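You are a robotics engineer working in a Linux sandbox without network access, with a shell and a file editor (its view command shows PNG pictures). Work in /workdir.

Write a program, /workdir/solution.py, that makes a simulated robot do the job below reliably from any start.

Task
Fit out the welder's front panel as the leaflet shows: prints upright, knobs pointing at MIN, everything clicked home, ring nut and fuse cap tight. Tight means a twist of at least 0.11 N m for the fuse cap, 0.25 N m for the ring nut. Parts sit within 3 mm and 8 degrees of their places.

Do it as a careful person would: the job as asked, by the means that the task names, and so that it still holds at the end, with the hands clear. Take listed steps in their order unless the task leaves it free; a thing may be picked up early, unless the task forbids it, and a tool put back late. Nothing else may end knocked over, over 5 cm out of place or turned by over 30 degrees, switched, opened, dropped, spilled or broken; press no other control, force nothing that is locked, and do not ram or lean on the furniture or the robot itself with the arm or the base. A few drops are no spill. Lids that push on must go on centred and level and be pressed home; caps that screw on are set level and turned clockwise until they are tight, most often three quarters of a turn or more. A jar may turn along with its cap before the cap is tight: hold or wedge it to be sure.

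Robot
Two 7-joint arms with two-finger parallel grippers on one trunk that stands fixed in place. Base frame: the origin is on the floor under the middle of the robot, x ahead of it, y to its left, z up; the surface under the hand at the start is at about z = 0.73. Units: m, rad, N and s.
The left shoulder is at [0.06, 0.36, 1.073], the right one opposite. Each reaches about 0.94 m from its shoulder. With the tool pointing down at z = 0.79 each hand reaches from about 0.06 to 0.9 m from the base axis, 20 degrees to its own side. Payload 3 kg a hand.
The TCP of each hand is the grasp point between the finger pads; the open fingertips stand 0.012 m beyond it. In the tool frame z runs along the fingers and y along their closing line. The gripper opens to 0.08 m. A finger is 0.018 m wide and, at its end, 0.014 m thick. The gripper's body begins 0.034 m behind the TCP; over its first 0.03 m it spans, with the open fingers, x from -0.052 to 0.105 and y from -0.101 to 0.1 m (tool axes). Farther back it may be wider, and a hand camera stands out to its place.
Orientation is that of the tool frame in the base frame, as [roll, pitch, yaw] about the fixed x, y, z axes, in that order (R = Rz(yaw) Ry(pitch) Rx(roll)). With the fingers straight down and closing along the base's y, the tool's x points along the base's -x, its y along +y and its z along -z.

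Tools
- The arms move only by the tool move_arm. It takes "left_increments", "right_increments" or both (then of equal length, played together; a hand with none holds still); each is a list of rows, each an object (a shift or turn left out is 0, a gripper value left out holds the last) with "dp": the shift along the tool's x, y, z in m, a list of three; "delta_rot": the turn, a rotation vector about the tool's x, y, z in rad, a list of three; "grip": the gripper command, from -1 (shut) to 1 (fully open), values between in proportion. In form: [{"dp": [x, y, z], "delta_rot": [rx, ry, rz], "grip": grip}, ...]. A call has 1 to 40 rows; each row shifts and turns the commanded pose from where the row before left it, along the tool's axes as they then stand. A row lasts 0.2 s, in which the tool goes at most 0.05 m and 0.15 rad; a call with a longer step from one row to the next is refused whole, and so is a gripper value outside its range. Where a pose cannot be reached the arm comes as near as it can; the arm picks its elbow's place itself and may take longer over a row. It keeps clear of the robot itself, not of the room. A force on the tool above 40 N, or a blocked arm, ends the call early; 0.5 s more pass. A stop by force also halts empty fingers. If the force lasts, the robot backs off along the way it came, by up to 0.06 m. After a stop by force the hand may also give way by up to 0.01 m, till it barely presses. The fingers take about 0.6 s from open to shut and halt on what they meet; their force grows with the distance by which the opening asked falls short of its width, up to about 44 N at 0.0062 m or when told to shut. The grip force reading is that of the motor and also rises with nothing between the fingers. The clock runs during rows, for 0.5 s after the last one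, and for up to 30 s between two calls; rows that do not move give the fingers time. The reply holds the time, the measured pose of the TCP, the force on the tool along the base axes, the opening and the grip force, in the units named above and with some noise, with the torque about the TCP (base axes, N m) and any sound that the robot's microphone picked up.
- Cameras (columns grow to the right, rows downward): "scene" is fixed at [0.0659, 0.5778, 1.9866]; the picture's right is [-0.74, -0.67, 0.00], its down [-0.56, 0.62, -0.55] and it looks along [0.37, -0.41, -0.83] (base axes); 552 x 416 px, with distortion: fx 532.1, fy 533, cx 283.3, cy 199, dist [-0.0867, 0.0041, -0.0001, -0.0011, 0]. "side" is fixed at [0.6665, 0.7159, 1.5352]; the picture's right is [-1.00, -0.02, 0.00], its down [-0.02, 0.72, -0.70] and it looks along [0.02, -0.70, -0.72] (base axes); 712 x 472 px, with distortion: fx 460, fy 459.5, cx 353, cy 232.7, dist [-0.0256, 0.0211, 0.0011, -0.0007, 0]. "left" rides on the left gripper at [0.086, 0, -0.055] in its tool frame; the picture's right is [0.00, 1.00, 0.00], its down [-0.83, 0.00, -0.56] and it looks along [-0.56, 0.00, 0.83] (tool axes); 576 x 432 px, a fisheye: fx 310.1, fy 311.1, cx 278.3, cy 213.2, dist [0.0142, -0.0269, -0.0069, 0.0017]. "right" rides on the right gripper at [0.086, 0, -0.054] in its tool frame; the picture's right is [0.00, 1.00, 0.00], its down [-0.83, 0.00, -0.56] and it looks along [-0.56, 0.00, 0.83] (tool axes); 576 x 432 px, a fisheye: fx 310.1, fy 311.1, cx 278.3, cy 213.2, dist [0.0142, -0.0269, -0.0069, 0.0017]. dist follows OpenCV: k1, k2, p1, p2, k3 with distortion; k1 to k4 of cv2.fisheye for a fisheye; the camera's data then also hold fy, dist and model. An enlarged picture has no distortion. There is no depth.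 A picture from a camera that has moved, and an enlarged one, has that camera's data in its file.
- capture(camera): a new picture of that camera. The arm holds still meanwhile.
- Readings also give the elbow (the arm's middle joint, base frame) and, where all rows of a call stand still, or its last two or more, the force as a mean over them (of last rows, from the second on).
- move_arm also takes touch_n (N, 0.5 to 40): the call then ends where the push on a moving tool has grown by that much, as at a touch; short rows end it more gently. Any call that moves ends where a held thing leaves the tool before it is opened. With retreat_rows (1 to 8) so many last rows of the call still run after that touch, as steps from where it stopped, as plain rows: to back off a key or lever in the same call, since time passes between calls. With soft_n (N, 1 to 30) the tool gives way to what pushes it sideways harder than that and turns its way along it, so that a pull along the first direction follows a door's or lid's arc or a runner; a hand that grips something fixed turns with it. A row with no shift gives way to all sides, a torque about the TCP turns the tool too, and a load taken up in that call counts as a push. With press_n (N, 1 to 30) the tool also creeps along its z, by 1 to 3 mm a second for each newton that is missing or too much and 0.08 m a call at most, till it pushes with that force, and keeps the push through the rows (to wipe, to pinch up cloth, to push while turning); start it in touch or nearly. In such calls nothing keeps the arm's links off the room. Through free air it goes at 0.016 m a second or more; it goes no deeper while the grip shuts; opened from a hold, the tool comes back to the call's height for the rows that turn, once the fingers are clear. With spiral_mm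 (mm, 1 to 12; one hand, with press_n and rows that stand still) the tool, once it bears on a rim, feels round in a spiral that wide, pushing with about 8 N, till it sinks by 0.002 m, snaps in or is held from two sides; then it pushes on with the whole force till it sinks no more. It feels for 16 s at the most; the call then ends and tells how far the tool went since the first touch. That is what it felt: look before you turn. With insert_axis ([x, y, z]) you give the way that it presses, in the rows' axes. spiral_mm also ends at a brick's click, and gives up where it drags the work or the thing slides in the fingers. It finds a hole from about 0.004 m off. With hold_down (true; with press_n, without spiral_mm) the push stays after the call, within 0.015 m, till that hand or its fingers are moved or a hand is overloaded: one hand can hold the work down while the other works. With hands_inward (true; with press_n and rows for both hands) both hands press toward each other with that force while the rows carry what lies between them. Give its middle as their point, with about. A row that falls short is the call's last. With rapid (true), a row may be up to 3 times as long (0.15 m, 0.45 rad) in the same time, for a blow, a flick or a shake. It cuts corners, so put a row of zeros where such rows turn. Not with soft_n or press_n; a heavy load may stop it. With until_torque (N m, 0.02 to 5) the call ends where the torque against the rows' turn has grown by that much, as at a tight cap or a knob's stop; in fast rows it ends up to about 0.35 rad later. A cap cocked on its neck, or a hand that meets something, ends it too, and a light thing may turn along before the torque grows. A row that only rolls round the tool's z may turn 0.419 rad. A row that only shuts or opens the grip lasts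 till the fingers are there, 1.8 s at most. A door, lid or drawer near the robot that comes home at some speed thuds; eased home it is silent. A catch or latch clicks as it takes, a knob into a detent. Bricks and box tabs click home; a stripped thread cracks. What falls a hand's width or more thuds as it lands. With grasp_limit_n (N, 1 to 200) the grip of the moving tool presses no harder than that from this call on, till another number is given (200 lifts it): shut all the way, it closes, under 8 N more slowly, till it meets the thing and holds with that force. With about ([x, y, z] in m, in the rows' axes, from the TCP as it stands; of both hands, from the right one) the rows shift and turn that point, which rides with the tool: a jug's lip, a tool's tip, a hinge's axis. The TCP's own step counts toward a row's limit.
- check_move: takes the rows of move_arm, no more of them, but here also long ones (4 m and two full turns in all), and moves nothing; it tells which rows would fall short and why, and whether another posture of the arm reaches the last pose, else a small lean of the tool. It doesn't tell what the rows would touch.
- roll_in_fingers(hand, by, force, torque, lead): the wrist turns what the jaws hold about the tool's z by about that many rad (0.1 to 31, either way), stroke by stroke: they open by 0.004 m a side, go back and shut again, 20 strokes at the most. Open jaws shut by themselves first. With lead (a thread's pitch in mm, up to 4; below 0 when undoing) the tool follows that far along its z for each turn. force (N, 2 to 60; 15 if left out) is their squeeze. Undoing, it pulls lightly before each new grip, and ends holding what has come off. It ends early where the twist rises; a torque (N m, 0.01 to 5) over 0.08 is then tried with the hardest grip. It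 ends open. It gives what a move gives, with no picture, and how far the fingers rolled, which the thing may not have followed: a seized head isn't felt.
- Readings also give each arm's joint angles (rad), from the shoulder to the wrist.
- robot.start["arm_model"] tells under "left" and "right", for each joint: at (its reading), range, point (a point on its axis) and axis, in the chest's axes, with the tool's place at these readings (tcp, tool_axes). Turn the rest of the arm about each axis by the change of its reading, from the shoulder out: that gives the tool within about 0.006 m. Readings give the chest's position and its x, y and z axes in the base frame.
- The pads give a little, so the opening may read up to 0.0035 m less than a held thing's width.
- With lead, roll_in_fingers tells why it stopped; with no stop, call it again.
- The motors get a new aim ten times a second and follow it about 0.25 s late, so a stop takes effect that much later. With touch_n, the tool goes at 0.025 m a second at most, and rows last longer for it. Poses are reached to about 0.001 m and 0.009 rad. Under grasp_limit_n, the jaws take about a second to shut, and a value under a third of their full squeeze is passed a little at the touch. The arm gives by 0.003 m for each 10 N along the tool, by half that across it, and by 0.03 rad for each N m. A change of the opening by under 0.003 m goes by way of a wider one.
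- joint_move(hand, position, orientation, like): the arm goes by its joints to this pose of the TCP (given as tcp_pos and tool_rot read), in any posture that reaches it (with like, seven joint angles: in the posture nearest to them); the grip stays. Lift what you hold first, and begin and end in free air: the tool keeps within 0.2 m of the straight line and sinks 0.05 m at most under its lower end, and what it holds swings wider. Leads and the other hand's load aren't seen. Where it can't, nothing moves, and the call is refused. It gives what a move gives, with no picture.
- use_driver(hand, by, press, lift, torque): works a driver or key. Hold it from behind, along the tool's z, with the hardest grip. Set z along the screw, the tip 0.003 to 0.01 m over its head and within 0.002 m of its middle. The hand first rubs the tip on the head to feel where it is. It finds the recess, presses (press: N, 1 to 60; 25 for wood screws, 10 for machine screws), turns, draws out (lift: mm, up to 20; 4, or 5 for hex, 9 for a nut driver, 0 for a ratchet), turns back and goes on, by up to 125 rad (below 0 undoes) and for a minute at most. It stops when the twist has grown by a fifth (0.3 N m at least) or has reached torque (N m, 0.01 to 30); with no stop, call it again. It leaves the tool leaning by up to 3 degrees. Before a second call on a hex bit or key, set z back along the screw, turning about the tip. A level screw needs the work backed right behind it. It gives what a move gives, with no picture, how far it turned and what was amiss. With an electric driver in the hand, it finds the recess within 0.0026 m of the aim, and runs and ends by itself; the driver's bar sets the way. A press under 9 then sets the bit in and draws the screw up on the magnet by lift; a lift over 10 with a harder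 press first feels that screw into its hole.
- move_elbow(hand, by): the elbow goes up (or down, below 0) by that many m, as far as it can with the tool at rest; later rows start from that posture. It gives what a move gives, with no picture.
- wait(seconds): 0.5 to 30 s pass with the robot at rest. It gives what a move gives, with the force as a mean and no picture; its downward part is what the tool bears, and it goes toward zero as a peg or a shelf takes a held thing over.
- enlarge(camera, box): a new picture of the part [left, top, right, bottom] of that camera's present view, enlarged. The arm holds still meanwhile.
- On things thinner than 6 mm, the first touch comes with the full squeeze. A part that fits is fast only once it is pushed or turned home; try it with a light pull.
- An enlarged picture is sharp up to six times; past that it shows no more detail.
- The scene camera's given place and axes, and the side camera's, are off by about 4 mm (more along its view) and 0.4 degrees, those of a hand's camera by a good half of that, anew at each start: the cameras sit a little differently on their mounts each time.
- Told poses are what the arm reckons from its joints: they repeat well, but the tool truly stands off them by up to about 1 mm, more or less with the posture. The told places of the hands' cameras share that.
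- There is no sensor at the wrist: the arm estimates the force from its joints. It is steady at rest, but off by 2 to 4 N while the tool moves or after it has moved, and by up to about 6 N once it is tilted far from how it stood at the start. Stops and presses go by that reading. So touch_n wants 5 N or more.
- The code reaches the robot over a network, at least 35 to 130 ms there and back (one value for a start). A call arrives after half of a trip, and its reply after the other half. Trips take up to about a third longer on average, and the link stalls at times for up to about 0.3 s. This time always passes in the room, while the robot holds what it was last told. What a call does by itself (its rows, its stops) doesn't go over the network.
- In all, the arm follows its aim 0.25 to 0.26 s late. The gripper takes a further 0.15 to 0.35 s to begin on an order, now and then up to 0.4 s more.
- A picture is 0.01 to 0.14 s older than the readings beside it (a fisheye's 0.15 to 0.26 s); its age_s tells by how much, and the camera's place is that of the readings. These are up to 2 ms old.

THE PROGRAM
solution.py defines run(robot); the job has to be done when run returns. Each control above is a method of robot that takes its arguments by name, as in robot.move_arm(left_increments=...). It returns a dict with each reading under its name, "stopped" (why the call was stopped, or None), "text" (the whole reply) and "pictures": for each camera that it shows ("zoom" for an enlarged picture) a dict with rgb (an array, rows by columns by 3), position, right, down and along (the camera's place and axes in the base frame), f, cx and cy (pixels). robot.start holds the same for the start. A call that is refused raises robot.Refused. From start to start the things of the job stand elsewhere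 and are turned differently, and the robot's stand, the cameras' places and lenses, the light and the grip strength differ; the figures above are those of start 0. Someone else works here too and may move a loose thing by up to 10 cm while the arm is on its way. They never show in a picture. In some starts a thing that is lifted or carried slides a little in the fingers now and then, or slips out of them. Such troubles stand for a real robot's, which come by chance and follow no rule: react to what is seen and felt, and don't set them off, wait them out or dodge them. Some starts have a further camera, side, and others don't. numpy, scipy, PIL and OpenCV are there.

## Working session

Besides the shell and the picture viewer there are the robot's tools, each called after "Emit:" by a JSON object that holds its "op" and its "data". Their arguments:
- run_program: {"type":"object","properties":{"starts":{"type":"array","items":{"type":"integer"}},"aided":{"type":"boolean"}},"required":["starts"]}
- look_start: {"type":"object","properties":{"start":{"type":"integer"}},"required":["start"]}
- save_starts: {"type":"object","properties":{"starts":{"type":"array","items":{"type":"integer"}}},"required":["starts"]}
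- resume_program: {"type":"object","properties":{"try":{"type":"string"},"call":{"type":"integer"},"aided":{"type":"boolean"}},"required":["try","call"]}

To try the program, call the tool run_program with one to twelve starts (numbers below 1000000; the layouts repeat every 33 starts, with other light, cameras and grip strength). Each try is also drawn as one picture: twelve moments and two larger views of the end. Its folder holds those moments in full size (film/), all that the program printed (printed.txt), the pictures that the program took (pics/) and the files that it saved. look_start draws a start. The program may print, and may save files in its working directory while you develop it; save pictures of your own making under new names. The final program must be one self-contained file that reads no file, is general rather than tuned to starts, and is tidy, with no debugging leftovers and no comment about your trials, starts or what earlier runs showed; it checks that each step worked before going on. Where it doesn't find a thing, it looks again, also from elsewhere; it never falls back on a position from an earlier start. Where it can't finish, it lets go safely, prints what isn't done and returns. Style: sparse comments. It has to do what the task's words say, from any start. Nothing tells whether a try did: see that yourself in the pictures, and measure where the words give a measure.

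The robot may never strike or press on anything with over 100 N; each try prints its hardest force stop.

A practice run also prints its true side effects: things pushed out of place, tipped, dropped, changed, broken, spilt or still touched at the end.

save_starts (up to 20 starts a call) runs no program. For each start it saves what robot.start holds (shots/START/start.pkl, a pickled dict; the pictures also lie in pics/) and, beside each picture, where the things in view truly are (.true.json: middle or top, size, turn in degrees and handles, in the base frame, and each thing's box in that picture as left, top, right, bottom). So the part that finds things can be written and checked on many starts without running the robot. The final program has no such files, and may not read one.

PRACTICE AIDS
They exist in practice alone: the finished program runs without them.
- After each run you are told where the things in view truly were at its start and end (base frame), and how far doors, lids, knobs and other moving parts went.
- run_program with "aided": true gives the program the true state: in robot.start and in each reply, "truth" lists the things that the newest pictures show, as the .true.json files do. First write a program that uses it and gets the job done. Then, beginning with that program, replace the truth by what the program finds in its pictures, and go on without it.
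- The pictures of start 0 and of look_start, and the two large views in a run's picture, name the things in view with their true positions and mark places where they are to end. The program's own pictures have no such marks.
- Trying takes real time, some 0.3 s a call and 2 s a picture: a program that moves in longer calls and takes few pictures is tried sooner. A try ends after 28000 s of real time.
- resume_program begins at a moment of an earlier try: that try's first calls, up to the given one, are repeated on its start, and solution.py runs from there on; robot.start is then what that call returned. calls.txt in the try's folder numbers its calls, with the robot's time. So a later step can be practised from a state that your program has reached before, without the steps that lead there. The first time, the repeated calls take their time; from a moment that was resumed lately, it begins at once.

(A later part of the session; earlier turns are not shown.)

```bash
cd /workdir; cat src/b_view.py src/c_bench.py
```

```text
# ---------------------------------------------------------------- pictures

MAT_HUES = np.array([-0.34, -0.07])
MAT, BOARD, PANEL_FACE = np.array([[0, 0, 0], [0.55, 0.32, 0], [-0.1, 0.18, 0.33]])


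def tones_of(rgb):
    """Brightness, redness and blueness on a log scale."""
    logs = np.log(cv2.GaussianBlur(rgb.astype(np.float32), (0, 0), 0.7) + 10)
    return cv2.transform(logs, np.array([[1 / 3, 1 / 3, 1 / 3], [1, -1, 0], [0, -1, 1]]))


def likeness(tones, tone, spread):
    return np.exp(-((tones[..., 1] - tone[1]) ** 2 + (tones[..., 2] - tone[2]) ** 2) / spread ** 2)


def corners(x, y, z):
    return np.array([[a, b, c] for a in x for b in y for c in z], float)


def finger_blocks(opening):
    """Convex pieces of the two fingers, as corner points in the tool frame."""
    blocks = []
    for side in (-1, 1):
        def level(z, half_width, inner, outer):
            return corners((-half_width, half_width), side * (opening / 2 / MM + np.array([inner, outer])), (z,))
        blocks.append(np.vstack([level(12, 9, 0, 12), level(-7, 9.5, 0, 17)]) * MM)
        blocks.append(np.vstack([level(-5, 10, 3, 17), level(-24, 11, 5, 27), level(-36, 11, -2, 28)]) * MM)
    return blocks


class View:
    """One picture with the place of its camera."""

    def __init__(self, picture, arm):
        self.arm, self.tool, self.opening = arm, arm.pose, arm.opening
        self.rgb = np.ascontiguousarray(picture["rgb"], np.uint8)
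        self.told = camera_frame(picture)
        self.focal = np.array([picture["f"], picture.get("fy", picture["f"])])
        self.centre = np.array([picture["cx"], picture["cy"]]) - 0.4
        self.fisheye = picture["dist"] if picture.get("model") == "fisheye" else None
        self.place(arm.correction)
        self.valid = self.unobstructed()
        self.balance, self.earlier = self.mat_tone(), None

    def place(self, correction):
        self.pose = self.told @ frame(correction[:3], turn(correction[3:]))
        self.position = self.pose[:3, 3]

    def project(self, points):
        local = (np.asarray(points) - self.position) @ self.pose[:3, :3]
        return lens_pixels(local, self.focal, self.centre, self.fisheye)

    def rays(self, pixels):
        flat = (np.asarray(pixels, float) - self.centre) / self.focal
        depth = np.ones(flat.shape[:-1] + (1,))
        if self.fisheye is not None:
            seen = angle = np.linalg.norm(flat, axis=-1, keepdims=True) + 1e-9
            for _ in range(5):
                angle = seen / fisheye_stretch(angle, self.fisheye)
            flat, depth = flat / seen * np.sin(angle), np.cos(angle)
        return np.concatenate([flat, depth], -1) @ self.pose[:3, :3].T

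    def on_level(self, pixels, z):
        rays = self.rays(pixels)
        return self.position + rays * ((z - self.position[2]) / np.minimum(rays[..., 2:], -1e-3))

    def unobstructed(self):
        height, width = self.rgb.shape[:2]
        valid = np.ones((height, width), np.uint8)
        if self.fisheye is not None:
            rows, columns = np.ogrid[:height, :width]
            valid[np.hypot(columns - self.centre[0], rows - self.centre[1]) > 305] = 0
        palm = [corners((0.01, 0.028), (y, y + 0.02), (-0.05, -0.034)) for y in np.arange(-0.1, 0.09, 0.02)]
        for block in finger_blocks(self.opening) + palm:
            pixels = np.clip(self.project(apply(self.tool, block)), -3000, 3000)
            cv2.fillConvexPoly(valid, cv2.convexHull(pixels.astype(np.int32)), 0)
        margin = 2 * int(self.focal[0] * 0.012) + 1
        return cv2.erode(valid, np.ones((margin, margin), np.uint8)) if self.fisheye is not None else valid

    @property
    @functools.lru_cache(maxsize=6)
    def tones(self):
        """Brightness and two hues, relative to the bench mat."""
        return tones_of(self.rgb) - self.balance

    def mat_tone(self):
        sample = tones_of(self.rgb)[::3, ::3][self.valid[::3, ::3] > 0]
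        if self.fisheye is not None:
            mat = np.linalg.norm(sample[:, 1:] - MAT_HUES, axis=1) < 0.18
            if mat.mean() > 0.2:
                self.arm.mat_tones.append(np.median(sample[mat], 0))
        usual, *hues = np.median(self.arm.mat_tones or [np.r_[np.median(sample[:, 0]), MAT_HUES]], 0)
        levels = [sample[np.linalg.norm(sample[:, 1:] - hues - tone[1:], axis=1) < 0.06, 0] - tone[0]
                  for tone in (MAT, BOARD, PANEL_FACE)]
        levels = np.concatenate(levels)
        level = np.clip(np.median(levels) if len(levels) > 0.05 * len(sample) else usual, usual - 0.25, usual + 0.4)
        return np.float32([level, *hues])

    def changes(self):
        """What looks different from an earlier view from the same place, if there is one."""
        if self.earlier is None:
            return np.zeros(self.valid.shape, np.float32)
        points = self.on_level(np.dstack(np.indices(self.valid.shape)[::-1]), TABLE_Z + 0.03)
        before, seen = self.earlier.resample(self.earlier.tones, points)
        low, high = (limit(before, np.ones((3, 3), np.uint8)) for limit in (cv2.erode, cv2.dilate))
        excess = np.maximum(low - self.tones, self.tones - high) / np.float32([0.3, 0.14, 0.14])
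        return np.clip(2 * excess.max(2) - 0.6, 0, 1) * seen

    def resample(self, image, points):
        """The image's values at a grid of points, and where they are in view."""
        pixels = self.project(points).astype(np.float32)
        values = cv2.remap(image, pixels[..., 0], pixels[..., 1], cv2.INTER_LINEAR)
        return values, cv2.remap(self.valid, pixels[..., 0], pixels[..., 1], cv2.INTER_NEAREST) > 0


def fisheye_stretch(angle, k):
    square = angle * angle
    return 1 + square * (k[0] + square * (k[1] + square * (k[2] + square * k[3])))


def lens_pixels(local, focal, centre, fisheye):
    if fisheye is None:
        return centre + focal * local[..., :2] / np.maximum(local[..., 2:], 1e-3)
    radius = np.linalg.norm(local[..., :2], axis=-1, keepdims=True) + 1e-9
    angle = np.minimum(np.arctan2(radius, local[..., 2:]), 1.3)
    return centre + focal * local[..., :2] / radius * angle * fisheye_stretch(angle, fisheye)


class Grid:
    """A level raster over the table: rows run along x, columns along y."""

    def __init__(self, x, y, cell):
        self.origin, self.cell = np.array([x[0], y[0]]), cell
        self.shape = round((x[1] - x[0]) / cell), round((y[1] - y[0]) / cell)

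    def points(self, z):
        rows, columns = np.indices(self.shape)
        return self.at(np.stack([rows, columns], -1), z)

    def at(self, cells, z):
        xy = self.origin + np.asarray(cells) * self.cell
        return np.concatenate([xy, np.full(xy.shape[:-1] + (1,), z)], -1)

    def cells(self, points):
        return (np.asarray(points)[..., :2] - self.origin) / self.cell

    def fill(self, image, points, value):
        outline = cv2.convexHull(np.round(self.cells(points)[:, ::-1] * 16).astype(np.int32))
        cv2.fillConvexPoly(image, outline, value, shift=4)


# ---------------------------------------------------------------- the panel and the bench

PANEL_Z, BOARD_Z = TABLE_Z + 0.041, TABLE_Z + 0.024
# The panel's prints in its own frame (x right, y up, mm): middle of the ink, width, height.
PRINTS = np.array([
    (-87.86, 90.12, 38, 9), (-17.83, 90.11, 33, 9), (47.92, 89.82, 25, 9), (99.37, 90.21, 39, 8),
    (-87.47, 36.03, 49, 8), (-18.48, 36.14, 56, 7), (48, 16, 22, 22), (100, 16, 22, 22),
    (46.58, -1.87, 37, 8), (99.26, -1.71, 26, 9), (104.15, -77.92, 30, 9), (32.03, -95.68, 39, 8),
    (-48, -92, 13, 13), (-100, -92, 13, 4), (-107.23, -18.73, 15, 7), (-37.29, -18.76, 15, 7),
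    (-69.69, -18.75, 16, 6), (0.47, -18.76, 16, 6)])
BENCH = Grid((0.2, 1.2), (-0.9, 0.8), 2 * MM)


def disc_kernel(diameter, cell=BENCH.cell):
    size = int(round(diameter / cell)) | 1
    return cv2.getStructuringElement(cv2.MORPH_ELLIPSE, (size, size))


def opened(mask, diameter):
    return cv2.morphologyEx(mask.astype(np.uint8), cv2.MORPH_OPEN, disc_kernel(diameter)) > 0


def grown(mask, margin):
    return cv2.dilate(mask.astype(np.uint8), disc_kernel(2 * margin)) > 0


def ink(view, points, cell):
    """Bright thin strokes as they lie on a plane."""
    grey, seen = view.resample(view.rgb.max(2).astype(np.float32), points)
    size = int(6 * MM / cell) | 1
    return cv2.morphologyEx(grey, cv2.MORPH_TOPHAT, np.ones((size, size), np.uint8)), seen


def print_pattern(points):
    """Where the panel has ink, at points in its frame."""
    pattern = np.zeros(points.shape[:-1], np.float32)
    for x, y, width, height in PRINTS * MM:
        dx, dy = np.abs(points[..., 0] - x), np.abs(points[..., 1] - y)
        ring = width == height > 20 * MM
        pattern[np.abs(np.hypot(dx, dy) - 9 * MM) < 2 * MM if ring else (dx < width / 2) & (dy < height / 2)] = 1
    return pattern


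def blend(views, grid, z, measure):
    """The mean of measure(view, points) over the views, the steeper ones counting more."""
    points = grid.points(z)
    total, weights = np.zeros(grid.shape), np.full(grid.shape, 1e-9)
    for view in views:
        values, seen = measure(view, points)
        rays = view.position - points
        weight = seen * (rays[..., 2] / np.linalg.norm(rays, axis=-1)) ** 6
        total += weight * values
        weights += weight
    return (total / weights).astype(np.float32)


def like(tone, spread):
    def measure(view, points):
        tones, seen = view.resample(view.tones, points)
        return likeness(tones, tone, spread), seen
    return measure


def find_panel(views):
    """The panel's pose from its pattern of prints, or None."""
    face = cv2.blur(blend(views, BENCH, PANEL_Z, like(PANEL_FACE, 0.2)), (9, 9))
    strokes = blend(views, BENCH, PANEL_Z, lambda view, points: ink(view, points, BENCH.cell))
    strokes = cv2.GaussianBlur(np.sqrt(strokes) * np.minimum(face * 4, 1), (0, 0), 1)
    window = Grid((-0.17, 0.17), (-0.17, 0.17), BENCH.cell)
    best = (0.3, None)
    for yaw in np.arange(-180, 180, 2) * DEG:
        local = window.points(0) @ yawed(yaw)
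        inside = (np.abs(local[..., 0]) < 0.13) & (np.abs(local[..., 1]) < 0.103)
        pattern = cv2.GaussianBlur(print_pattern(local), (0, 0), 1)
        pattern = (pattern - pattern[inside].mean()) * inside
        scores = cv2.matchTemplate(strokes, pattern, cv2.TM_CCORR) / np.abs(pattern).sum()
        _, score, _, (column, row) = cv2.minMaxLoc(scores)
        if score > best[0]:
            best = score, frame(BENCH.at((row, column), PANEL_Z) - [*window.origin, 0], yawed(yaw))
    return best[1]


def print_sightings(view, panel):
    """The prints that a view shows clearly: their points on the panel, and their pixels."""
    grid = Grid((-0.15, 0.15), (-0.12, 0.12), 0.5 * MM)
    local = grid.points(0)
    strokes, seen = ink(view, apply(panel, local), grid.cell)
    strokes *= seen
    pattern = print_pattern(local)[24:-24, 24:-24]
    scores = cv2.matchTemplate(np.sqrt(strokes), pattern - pattern.mean(), cv2.TM_CCORR)
    shift = np.array(cv2.minMaxLoc(scores)[3][::-1]) - 24
    points, pixels = [], []
    for x, y, width, height in PRINTS * MM:
        middle = grid.cells((x, y)) + shift
        for _ in range(2):
            low, high = (np.round(middle + side * (np.array([width, height]) / 2 + 2 * MM) / grid.cell).astype(int)
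                         for side in (-1, 1))
            window = slice(max(low[0], 0), high[0] + 1), slice(max(low[1], 0), high[1] + 1)
            bright = np.percentile(strokes[window], 95)
            if not seen[window].all() or bright < 15:
                break
            middle = ndimage.center_of_mass(np.clip(strokes[window] / bright - 0.3, 0, 0.5)) + np.maximum(low, 0)
        else:
            if np.linalg.norm(middle - shift - grid.cells((x, y))) * grid.cell < 3 * MM:
                points.append((x, y, 0))
                pixels.append(view.project(apply(panel, grid.at(middle, 0))))
    return np.array(points), np.array(pixels)


def calibrate(views, panel):
    """Fits the hand cameras' mounts and the panel's pose to the prints.

    Returns the panel's pose and its pose as each arm reckons places; None if the prints are not clear."""
    hands = {view.arm.name: view.arm for view in views}
    for _ in range(2):
        sightings = [(view, *print_sightings(view, panel)) for view in views]
        sightings = [s for s in sightings if len(s[1]) >= 6]
        if {s[0].arm.name for s in sightings} != set(HANDS):
            return None, None

        def panels(x):
            common = frame(panel[:3, 3] + x[:3], yawed(x[3]) @ panel[:3, :3])
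            return common, {"left": shifted(common, x[4:7]), "right": shifted(common, -x[4:7])}

        def misfit(x):
            common, own = panels(x)
            mounts, wobbles = dict(zip(HANDS, x[7:19].reshape(2, 6))), x[19:].reshape(-1, 6)
            errors = [[(common[2, 3] - PANEL_Z) / (0.5 * MM)], x[4:7] / (0.4 * MM),
                      x[7:19] / np.tile([3 * MM] * 3 + [0.004] * 3, 2),
                      (wobbles / ([0.3 * MM] * 3 + [0.001] * 3)).ravel()]
            for (view, points, pixels), wobble in zip(sightings, wobbles):
                view.place(mounts[view.arm.name] + wobble)
                off = (view.project(apply(own[view.arm.name], points)) - pixels).ravel() / 0.25
                errors.append(off / (1 + off ** 2 / 4) ** 0.25)
            return np.concatenate(errors)

        start = np.zeros(19 + 6 * len(sightings))
        start[7:19] = np.concatenate([hands[name].correction for name in HANDS])
        fit = least_squares(misfit, start, x_scale=MM, max_nfev=15)
        panel, own = panels(fit.x)
        for name, mount in zip(HANDS, fit.x[7:19].reshape(2, 6)):
            hands[name].correction = mount
        for view in views:
            view.place(view.arm.correction)
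    DEBUG['cal'] = fit, sightings #DEV
    return panel, own


def mat_seen(views):
    """Cells of the bench where some view shows bare mat."""
    points = BENCH.points(TABLE_Z)
    best = np.zeros(BENCH.shape, np.float32)
    for view in views:
        values, seen = like(MAT, 0.14)(view, points)
        best = np.maximum(best, values * seen)
    return opened(best > 0.5, 10 * MM)


def mat_extent(mat):
    """The near, far, right and left limits of the mat; there may be walls beyond them."""
    broad = opened(mat, 40 * MM)
    rows, columns = np.nonzero(broad.sum(1) > 40)[0], np.nonzero(broad.sum(0) > 40)[0]
    if not len(rows) or not len(columns):
        raise Trouble("the bench is not in view")
    (near, right, _), (far, left, _) = BENCH.at([(rows[0], columns[0]), (rows[-1], columns[-1])], 0)
    return near, far, right, left


def heights_of(parts):
    tops = np.zeros(BENCH.shape, np.float32)
    bodies = [apply(part.pose, body) for part in parts for body in part.shape.bodies]
    for body in sorted(bodies, key=lambda body: body[:, 2].max()):
        BENCH.fill(tops, body, body[:, 2].max())
    return tops


class Bench:
    """Heights of everything but the loose parts."""

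    def __init__(self, views, panel):
        points = BENCH.points(TABLE_Z)
        mat = mat_seen(views)
        self.pose, self.taken = panel, np.zeros(BENCH.shape, bool)
        self.near, self.far, self.right, self.left = mat_extent(mat)
        self.inside = ((points[..., :2] > (self.near + 0.02, self.right + 0.015))
                       & (points[..., :2] < (self.far - 0.03, self.left - 0.015))).all(-1)
        local = np.abs(apply(inverse(panel), points)[..., :2]) / MM
        self.jig = (local < (158, 118)).all(-1)
        self.panel = (local < (135, 105)).all(-1)
        self.boards = self.find_boards(views, (local < (520, 260)).all(-1) & ~self.jig)
        self.floor = np.full(BENCH.shape, TABLE_Z, np.float32)
        self.floor[self.jig] = TABLE_Z + 7 * MM
        self.floor[(local < (145, 103)).all(-1)] = PANEL_Z - 5 * MM
        self.floor[self.panel] = PANEL_Z
        self.floor[self.boards] = BOARD_Z
        for x, y, radius, height in PANEL_FITTINGS:
            BENCH.fill(self.floor, apply(panel, (disc(2 * radius, 0) + (x, y, 0)) * MM), PANEL_Z + height * MM)

        covered = ~mat & ~grown(self.jig | self.boards, 14 * MM)
        covered |= ~opened(~covered, 30 * MM) & ~grown(self.jig | self.boards, 60 * MM)
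        self.foreign = ndimage.binary_opening(covered, np.ones((35, 35)))
        behind = self.foreign & (points[..., 0] > panel[0, 3] + 0.125)
        self.floor[self.foreign] = TABLE_Z + 50 * MM
        # A tent card rises steeply from its front edge.
        rise = np.cumsum(behind, 0) * BENCH.cell * 3.0
        self.floor[behind] = TABLE_Z + np.clip(rise, 0.01, 0.275)[behind]
        x, y, _ = np.moveaxis(points, -1, 0)
        self.floor[(x > self.far + 0.01) | (y < self.right - 0.005) | (y > self.left + 0.005)] = 2.0

    def add(self, part):
        """Counts a mounted part among the fixed things."""
        tops = heights_of([part])
        self.floor = np.maximum(self.floor, tops)
        self.taken |= grown(tops > 0, 4 * MM)

    def height(self, points, heights=None):
        heights = self.floor if heights is None else heights
        cells = np.round(BENCH.cells(points)).astype(int)
        return heights[np.clip(cells[..., 0], 0, BENCH.shape[0] - 1), np.clip(cells[..., 1], 0, BENCH.shape[1] - 1)]

    def in_sight(self, points, eye):
        rays = eye - points
        rays /= np.linalg.norm(rays, axis=-1, keepdims=True)
        clear = np.ones(points.shape[:-1], bool)
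        for distance in (0.004, 0.012, 0.022, 0.035, 0.08, 0.15):
            passing = points + rays * distance
            clear &= passing[..., 2] > self.height(passing) - 2 * MM
        return clear

    def find_boards(self, views, region):
        beige = blend(views, BENCH, BOARD_Z, like(BOARD, 0.07)) > 0.4
        labels, count = ndimage.label(opened(ndimage.binary_fill_holes(beige & region), 24 * MM))
        boards = np.zeros(BENCH.shape, np.uint8)
        for label in range(1, count + 1):
            cells = np.argwhere(labels == label)
            box = cv2.minAreaRect(cells.astype(np.float32))
            if len(cells) * BENCH.cell ** 2 > 0.03 and max(box[1]) * BENCH.cell < 0.24:
                BENCH.fill(boards, BENCH.at(cv2.boxPoints(box), 0), 1)
        return boards > 0


def disc(diameter, z, count=20):
    angles = np.arange(count) * 2 * math.pi / count
    return np.column_stack([np.cos(angles) * diameter / 2, np.sin(angles) * diameter / 2, np.full(count, z)])


# What stands up from the panel: x, y, radius, height (mm).
PANEL_FITTINGS = [(32, -60, 20, 10), (104, -56, 11, 8), (-88, 4, 6, 14), (-18, 4, 6, 14),
                  (-141, 41, 10, 6), (141, 41, 10, 6), (-141, -26, 10, 6), (141, -26, 10, 6)]
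```

```bash
cd /workdir; cat src/d_parts.py
```

```text
# ---------------------------------------------------------------- the parts

NEUTRAL = np.array([0.29, 0.11])
# Tone (brightness, two hues), and its spread in brightness, in saturation and across it.
MATERIALS = {
    "glare": ((0.00, 0.30, 0.11), (0.25, 0.04, 0.04)),
    "black": ((-0.72, 0.24, 0.09), (0.36, 0.10, 0.05)),
    "shade": ((-0.80, 0.08, 0.04), (0.42, 0.13, 0.05)),
    "white": ((0.60, 0.31, 0.09), (0.28, 0.06, 0.06)),
    "cream": ((0.35, 0.35, -0.08), (0.35, 0.07, 0.07)),
    "steel": ((0.10, 0.20, 0.06), (0.48, 0.11, 0.06)),
    "grey": ((0.15, 0.27, 0.14), (0.26, 0.04, 0.04)),
    "brass": ((-0.15, 0.48, -0.58), (0.40, 0.26, 0.10)),
    "red": ((-0.27, 1.17, 0.12), (0.28, 0.30, 0.08)),
    "blue": ((-0.15, -0.06, 0.67), (0.26, 0.20, 0.10)),
    "green": ((-0.20, -0.52, -0.45), (0.26, 0.22, 0.08)),
    "yellow": ((0.12, 0.52, -0.88), (0.25, 0.30, 0.08)),
    "orange": ((-0.08, 0.83, -0.48), (0.30, 0.15, 0.08)),
}
TO_MIN = yawed(225 * DEG)


def oblong(width, depth, z, x=0.0, y=0.0):
    return np.array([(x + a * width / 2, y + b * depth / 2, z) for a, b in ((1, 1), (-1, 1), (-1, -1), (1, -1))])


def stroke(x0, y0, x1, y1, width, z):
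    along = np.array([x1 - x0, y1 - y0, 0.0])
    across = np.cross((0, 0, 1), along) / np.linalg.norm(along) * width / 2
    start = np.array([x0, y0, z])
    return np.array([start - across, start + along - across, start + along + across, start + across])


def solid(material, *outlines, marks=()):
    """A convex body with flat marks on it; a mark's corners run anticlockwise as seen from outside."""
    return material, np.vstack(outlines), marks


def drum(material, diameter, bottom, top, chamfer=0.0, marks=()):
    foot = [disc(diameter - 2 * chamfer, bottom)] if chamfer else []
    return solid(material, *foot, disc(diameter, bottom + chamfer), disc(diameter, top), marks=marks)


class Shape:
    """A part as a stack of convex bodies, in mm from the middle of its foot, its print along y."""

    def __init__(self, *solids, square=False, turned=False):
        self.parts, self.square, self.turned = solids, square, turned or square
        self.dial = turned and not square
        self.materials = sorted(({s[0] for s in solids} | {m[0] for s in solids for m in s[2]}) - {"any"})
        self.colour = next(name for name in [*reversed(MATERIALS), "gleam"] if name in self.materials)
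        label = {name: i + 1 for i, name in enumerate(self.materials)} | {"any": 0}
        chunks, self.solids = [], []

        def keep(points):
            first = sum(map(len, chunks))
            chunks.append(points * MM)
            return slice(first, first + len(points))

        for material, points, marks in solids:
            faces = [(label[name], keep(p), np.cross(p[1] - p[0], p[2] - p[1]), p[0] * MM) for name, p in marks]
            self.solids.append((label[material], keep(points), points[:, 2].min() * MM, faces))
        self.points = np.vstack(chunks)
        self.bodies = [self.points[span] for _, span, _, _ in self.solids]
        self.hull = np.vstack(self.bodies)
        self.middle = np.array([0, 0, (self.hull[:, 2].min() + self.hull[:, 2].max()) / 2])
        self.radius = np.linalg.norm(self.hull - self.middle, axis=1).max()
        self.foot = self.hull[:, 2].min()

    def head(self):
        """What shows of the part when its stem is in a hole."""
        return Shape(*self.parts[1:], square=self.square, turned=self.turned) if self.parts[1:] else self

    def draw(self, labels, pixels, eye):
        """Paints the materials as seen from eye (in the part's frame)."""
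        pixels = (pixels * 16).astype(np.int32)
        below = [s for s in self.solids if s[2] < eye[2]]
        for label, span, _, faces in self.solids[:len(below) - 1 if below else None:-1] + below:
            cv2.fillConvexPoly(labels, cv2.convexHull(pixels[span]), label, shift=4)
            for mark, outline, normal, point in faces:
                if normal @ (eye - point) > 0:
                    cv2.fillConvexPoly(labels, pixels[outline], mark, shift=4)


def meter(colour):
    face = [(colour, oblong(45, 21, 24, y=2.5)), ("white", oblong(45, 4.2, 24, y=-11)),
            ("any", oblong(21.5, 9.4, 24, -5.3, 2.6)), ("any", oblong(7, 9.4, 24, 13.7, 2.6))]
    return Shape(solid("black", oblong(42, 23, 0), oblong(44.4, 25.6, 1.5), oblong(44.4, 25.6, 17)),
                 solid("black", oblong(49, 30, 17), oblong(49, 30, 22), oblong(46, 27, 23.8), marks=face),
                 square=True)


def rocker(colour):
    def sloped(points):
        return points + np.outer(points[:, 1], (0, 0, 0.173))

    signs = [("ink", stroke(0, 2, 0, 10, 1, 27.3)), ("ink", disc(6.6, 27.3, 12) - (0, 7, 0)),
             (colour, disc(4.6, 27.3, 12) - (0, 7, 0))]
    return Shape(solid("black", oblong(18.6, 25.6, 0), oblong(21, 28, 1.5), oblong(21, 28, 17)),
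                 solid("black", oblong(24.6, 31.6, 17), oblong(24.6, 31.6, 22.5), oblong(22.6, 29.6, 24)),
                 solid(colour, oblong(18.8, 26, 24), sloped(oblong(18.8, 26, 27.25)),
                       marks=[(name, sloped(points)) for name, points in signs]),
                 square=True)


def lens(colour):
    return Shape(drum("shade", 12, 0, 17, 1.2), drum("steel", 16.5, 17, 23.5),
                 solid(colour, disc(14, 23.5), disc(13.5, 27), disc(10, 30)))


def terminal(colour):
    socket = [("gloss", disc(31.4, 30))] * (colour == "black") + [("brass", disc(18, 30)), ("any", disc(10, 30))]
    return Shape(drum(colour, 22, 0, 17, 1.2), drum(colour, 31.4, 17, 30, marks=socket))


def knob(colour):
    side = np.array([(12, -1.1, 3.5), (12, 1.1, 3.5), (12, 1.1, 19), (12, -1.1, 19)])
    pointer = [("white", points @ TO_MIN.T) for points in (stroke(0, 0, 12, 0, 2.2, 19.2), side)]
    return Shape(drum("black", 28.6, 0, 3),
                 drum("black", 23.6, 3, 18.3, marks=[(colour, disc(20.6, 18.8)), *pointer]), turned=True)


def connector():
    holes = [("black", disc(d, 36, 12) + (x, y, 0))
             for x, y, d in ((0, 3.4, 8.5), (0, -8.2, 4), (-8, -4.7, 2.4), (8, -4.7, 2.4))]
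    return Shape(drum("brass", 23, 0, 18, 1.2), drum("brass", 35.6, 18, 22),
                 drum("brass", 25.8, 22, 36, marks=holes), turned=True)


def fuse_cap():
    letters = [(-7.1, -2, -7.1, 2), (-7.1, 1.7, -4.4, 1.7), (-7.1, 0, -4.6, 0), (-3.4, -1.2, -3.4, 2),
               (-0.7, -1.2, -0.7, 2), (-3.1, -1.7, -1, -1.7), (0.6, 1.7, 3, 1.7), (0.5, 0.9, 3.2, -0.8),
               (0.4, -1.7, 3, -1.7), (4.5, -2, 4.5, 2), (4.5, 1.7, 7.3, 1.7), (4.5, 0, 7.1, 0), (4.5, -1.7, 7.4, -1.7)]
    return Shape(solid("black", disc(22.4, 0), disc(22.4, 21.8), disc(20, 23),
                       marks=[("gloss", disc(20, 23)), *(("ink", stroke(*line, 0.5, 23)) for line in letters)]),
                 turned=True)


BUSH = Shape(drum("orange", 31, 0, 15, 1.2), drum("orange", 38.4, 15, 22, marks=[("any", disc(24, 22))]))
NUT = Shape(drum("black", 51.6, 0, 22, marks=[
    *((name, disc(size, 22)) for name, size in (("gloss", 51.6), ("edge", 30), ("any", 26))),
    *((name, disc(size, 0)[::-1]) for name, size in (("gloss", 51.6), ("edge", 43), ("black", 39), ("any", 28)))]))
FUSE = Shape(drum("steel", 6, 0, 6), drum("cream", 5.4, 6, 26), drum("steel", 6, 26, 32))
FUSE_IN_HOLE = Shape(drum("gap", 7.8, 20, 20.1), drum("any", 5.8, 20.1, 30.5), drum("gleam", 5.8, 30.5, 32))
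FUSE_IN_HOLDER = Shape(drum("any", 5.4, 21, 26), drum("steel", 6, 26, 32))


class Part:
    def __init__(self, name, shape, hole, seat, entry, tip, clicks=False, thread=None):
        """hole: x, y on the panel; seat, entry: its foot's height over the panel when pushed in and when
        it first meets the hole; tip: how far up it the fingertips hold it (all mm).
        thread: its lead (mm), how far it screws down (mm) and the twist to give it (N m)."""
        self.name, self.shape, self.clicks, self.thread = name, shape, clicks, thread
        self.head = FUSE_IN_HOLE if shape is FUSE else shape.head()
        self.hole, self.seat, self.entry, self.tip = np.array(hole) * MM, seat * MM, entry * MM, tip * MM
        self.pose, self.guess, self.last_seen, self.mounted, self.just_moved = None, None, None, False, False

    @property
    def middle(self):
        return apply(self.pose, self.shape.middle)

    def twin_of(self, other):
        """Whether the two differ in colour only."""
        return np.array_equal(self.shape.hull, other.shape.hull)

    def target(self, panel):
        return panel @ frame([*self.hole, self.seat])


def leaflet_steps():
    return [
        Part("volt meter", meter("red"), (-88, 66), -17, 0, 18.2, clicks=True),
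        Part("amp meter", meter("blue"), (-18, 66), -17, 0, 18.2, clicks=True),
        Part("gas rocker", rocker("grey"), (48, 66), -17, 0, 18.2, clicks=True),
        Part("power rocker", rocker("red"), (100, 66), -17, 0, 18.2, clicks=True),
        Part("ready lens", lens("green"), (48, 16), -17, 0, 18.2, clicks=True),
        Part("overheat lens", lens("yellow"), (100, 16), -17, 0, 18.2, clicks=True),
        Part("insulating bush", BUSH, (32, -60), -5, 10, 16),
        Part("torch connector", connector(), (32, -60), -1, 17, 24),
        Part("ring nut", NUT, (32, -60), 8.3, 24, 8, thread=(2, 5.3, 0.35)),
        Part("fuse", FUSE, (104, -56), -13, 8, 23.5),
        Part("fuse cap", fuse_cap(), (104, -56), 4.5, 19, 10, thread=(1, 3, 0.16)),
        Part("plus terminal", terminal("red"), (-48, -66), -17, 0, 19, clicks=True),
        Part("minus terminal", terminal("black"), (-100, -66), -17, 0, 19, clicks=True),
        Part("voltage knob", knob("red"), (-88, 4), 2, 14, 6, clicks=True),
        Part("speed knob", knob("blue"), (-18, 4), 2, 14, 6, clicks=True),
    ]


# ---------------------------------------------------------------- fitting shapes to pictures

def material_density(tones, material):
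    if material == "gloss":
        return 0.85 * material_density(tones, "black") + 0.15 * material_density(tones, "glare")
    tone, spread = MATERIALS[material]
    hue = np.array(tone[1:]) - NEUTRAL
    x, y = hue / (np.linalg.norm(hue) + 1e-9)
    axes = np.float32([[1, 0, 0], [0, x, -y], [0, y, x]]) / np.float32(spread)
    distance = np.square((tones - np.float32(tone)) @ axes).sum(-1)
    return np.exp(-distance / 2) / np.float32(15.75 * np.prod(spread))


def surround_density(tones, surround):
    """How common each pixel's tone is round about, in full light or in shadow."""
    step, low, size = np.array([0.12, 0.04, 0.04]), np.array([-2.2, -1.2, -1.8]), (32, 80, 80)
    bins = np.clip(((tones - low) / step).astype(int), 0, np.array(size) - 1)
    index = np.ravel_multi_index(tuple(np.moveaxis(bins, -1, 0)), size)
    counts = np.bincount(index[surround], minlength=np.prod(size)).reshape(size).astype(np.float32)
    counts[:-2] += 0.25 * counts[2:] + 0
    counts[:-4] += 0.10 * counts[4:]
    density = ndimage.gaussian_filter(counts, 0.9, truncate=3) / (counts.sum() + 1) / np.prod(step)
    return density.ravel()[index].astype(np.float32)


class Patch:
    """What one view shows round a place, laid on a plane through it, as evidence for each material."""

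    def __init__(self, view, plane, reach, cell, bench=None):
        self.cell, self.half, self.local = cell, round(reach / cell), inverse(plane)
        self.eye, self.camera = view.position, apply(self.local, view.position)
        offsets = (np.indices((2 * self.half + 1,) * 2)[::-1] - self.half) * cell
        points = apply(plane, np.dstack([*offsets, 0 * offsets[0]]))
        shrink = cell * view.focal[0] / np.linalg.norm(self.camera)
        tones = cv2.GaussianBlur(view.tones, (0, 0), 0.4 * shrink) if shrink > 1.5 else view.tones
        self.tones, self.seen = view.resample(tones, points)
        self.surround = surround_density(self.tones, self.seen & (np.hypot(*offsets) > 0.8 * reach))
        if bench is not None:
            rays = self.eye - points
            share = ((plane[:3, 3] - points) * rays).sum(-1) / np.square(rays).sum(-1)
            self.seen &= bench.in_sight(points + rays * share[..., None], self.eye)
        self.maps, self.stacked, self.stack = {}, None, None

    def evidence(self, material):
        if material not in self.maps:
            if material == "ink":
                level = self.tones[..., 0]
                value = np.clip((level - cv2.GaussianBlur(level, (0, 0), 1.2 * MM / self.cell)) * 40, -2, 6)
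            elif material == "edge":
                level = cv2.GaussianBlur(self.tones[..., 0], (0, 0), 0.5 * MM / self.cell)
                value = np.clip(np.hypot(*np.gradient(level)) * 30 * MM / self.cell - 1.5, -2, 5)
            elif material in ("gap", "gleam"):
                # A hole is darker than the board round it, and bright metal is bluer.
                board = self.tones[self.seen & (likeness(self.tones, BOARD, 0.1) > 0.5)]
                level, _, blue = np.moveaxis(self.tones - (np.median(board, 0) if len(board) else BOARD), -1, 0)
                value = np.clip(-level / 0.07 - 2.5 if material == "gap" else
                                np.minimum(blue / 0.022 - 2.5, level / 0.1 + 4), -2, 2)
            else:
                ratio = (material_density(self.tones, material) + 0.05) / (self.surround + 0.1)
                value = np.clip(np.log(ratio), -2, 2)
            self.maps[material] = (value * self.seen * (self.cell / MM) ** 2 / 2).astype(np.float32)
        return self.maps[material]

    def render(self, shape, pose):
        points = apply(self.local @ pose, shape.points)
        stretch = self.camera[2] / np.maximum(self.camera[2] - points[:, 2:], 0.01)
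        pixels = (self.camera[:2] + (points[:, :2] - self.camera[:2]) * stretch) / self.cell + self.half
        labels = np.zeros(self.seen.shape, np.uint8)
        shape.draw(labels, pixels, (self.eye - pose[:3, 3]) @ pose[:3, :3])
        return labels

    def score(self, shape, pose):
        """The area (mm2) that agrees with the shape, less the area that disagrees."""
        if shape is not self.stacked:
            maps = [self.evidence(name) for name in shape.materials]
            self.stacked, self.stack = shape, np.concatenate([0 * maps[0], *maps]).ravel()
        labels = self.render(shape, pose).ravel()
        inside = np.flatnonzero(labels)
        return float(self.stack[labels[inside] * np.intp(labels.size) + inside].sum())

    def area(self, shape, pose):
        return np.count_nonzero(self.render(shape, pose) * self.seen) * (self.cell / MM) ** 2

    def bare(self, shape, pose):
        """The share of the shape's outline in which the mat or a board shows."""
        tones = self.tones[(self.render(shape, pose) > 0) & self.seen]
        ground = np.maximum(likeness(tones, MAT, 0.09), likeness(tones, BOARD, 0.05) * (tones[:, 0] > 0))
        return np.count_nonzero(ground > 0.5) / max(len(tones), 100 * (MM / self.cell) ** 2)

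    def scores_around(self, shape, pose, span):
        """The score for every shift along the plane by up to span cells."""
        labels = self.render(shape, pose)[span:-span, span:-span]
        scores = np.zeros((2 * span + 1,) * 2, np.float32)
        for label, name in enumerate(shape.materials, 1):
            mask = np.uint8(labels == label)
            x, y, width, height = cv2.boundingRect(mask)
            if width and name != "ink":
                window = self.evidence(name)[y:y + height + 2 * span, x:x + width + 2 * span]
                scores += cv2.matchTemplate(window, np.float32(mask[y:y + height, x:x + width]), cv2.TM_CCORR)
        return scores

    def ink_score(self, shape, pose):
        """The score and the area of the shape's print, which may be shifted a little."""
        span = round(1.4 * MM / self.cell)
        mask = np.uint8(self.render(shape, pose) == shape.materials.index("ink") + 1)[span:-span, span:-span]
        x, y, width, height = cv2.boundingRect(mask)
        if not width:
            return 0, 0
        window = self.evidence("ink")[y:y + height + 2 * span, x:x + width + 2 * span]
        scores = cv2.matchTemplate(window, np.float32(mask[y:y + height, x:x + width]), cv2.TM_CCORR)
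        return scores.max(), np.count_nonzero(mask * self.seen[span:-span, span:-span]) * (self.cell / MM) ** 2

    def colour_score(self, shape, pose):
        """The score and the area of the shape's most telling material alone."""
        mask = self.render(shape, pose) == shape.materials.index(shape.colour) + 1
        return self.evidence(shape.colour)[mask].sum(), np.count_nonzero(mask & self.seen) * (self.cell / MM) ** 2


def total_score(patches, shape, pose):
    return sum(patch.score(shape, pose) for patch in patches) / len(patches)


def agreement(patches, shape, pose):
    """From -1 to 1: how well the pictures bear the pose out."""
    area = sum(patch.area(shape, pose) for patch in patches) / len(patches)
    return total_score(patches, shape, pose) / max(area, 20)


def nudged(shape, pose, change):
    """The pose shifted by change[:3] and turned by change[3:] about the shape's middle."""
    middle = apply(pose, shape.middle)
    rotation = turn(change[3:]) @ pose[:3, :3]
    return frame(middle + change[:3] - rotation @ shape.middle, rotation)


def refine(patches, shape, pose, freedoms, steps, penalty=lambda pose: 0.0):
    """Climbs to the best pose along the freedoms (rows of shift and turn), with ever smaller steps."""
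    freedoms = np.array(freedoms, float) * ([1] * 3 + [1.5 / shape.radius] * 3)

    def cost(x):
        trial = nudged(shape, pose, x @ freedoms)
        return penalty(trial) - total_score(patches, shape, trial)

    for step in steps:
        simplex = np.vstack([np.zeros(len(freedoms)), np.eye(len(freedoms)) * step])
        options = {"initial_simplex": simplex - simplex.mean(0), "xatol": step / 12, "fatol": 1e9, "maxfev": 220}
        result = minimize(cost, simplex[0], method="Nelder-Mead", options=options)
        if result.fun < cost(simplex[0]):
            pose = nudged(shape, pose, result.x @ freedoms)
    return pose


def freedoms_of(shape, pose, upright):
    spin = [np.r_[0, 0, 0, pose[:3, 2]]] if shape.turned else []
    if upright:
        return [*np.eye(6)[:2], *spin]
    return [*np.eye(6)[:3], np.r_[0, 0, 0, pose[:3, 0]], np.r_[0, 0, 0, pose[:3, 1]], *spin]


def best_spin(patches, shape, pose):
    if not shape.turned:
        return pose
    spins = (0, math.pi) if shape.square else np.arange(0, 360, 6) * DEG
    poses = [pose @ frame(rotation=yawed(angle)) for angle in spins]
    if "ink" in shape.materials and shape.dial:
        return max(poses, key=lambda spun: sum(patch.ink_score(shape, spun)[0] for patch in patches))
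    return max(poses, key=lambda spun: total_score(patches, shape, spun))


def attitudes(shape, lying):
    """Rotations in which the shape may rest, for a first search."""
    if not lying:
        return [yawed(a * DEG) for a in range(0, 360, 15 if shape.square else 360)]
    spins = (0, 90, 180, 270) if shape.square else (0,)
    tilts = (20, 82) if shape.square else (25, 55, 80, 105, 130, 155)
    leaning = [yawed(a * DEG) @ turn([t * DEG, 0, 0]) @ yawed(s * DEG)
               for a in range(0, 360, 24) for t in tilts for s in spins]
    return leaning + [r @ DOWN for r in attitudes(shape, False)]


def resting(shape, rotation, xy, floor):
    lowest = (shape.hull @ rotation[2]).min()
    return frame(np.r_[xy - (rotation @ shape.middle)[:2], floor - lowest], rotation)


def search(patches, shape, xy, floor, lying, span=10 * MM):
    """Resting poses near xy, the likeliest first. The patches lie on one level plane."""
    cell = patches[0].cell
    cells, found = round(span / cell), []
    for rotation in attitudes(shape, lying):
        pose = resting(shape, rotation, xy, floor)
        _, score, _, place = cv2.minMaxLoc(sum(p.scores_around(shape, pose, cells) for p in patches))
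        found.append((score, shifted(pose, np.r_[(np.array(place) - cells) * cell, 0])))
    return [pose for _, pose in sorted(found, key=lambda f: -f[0])]
```

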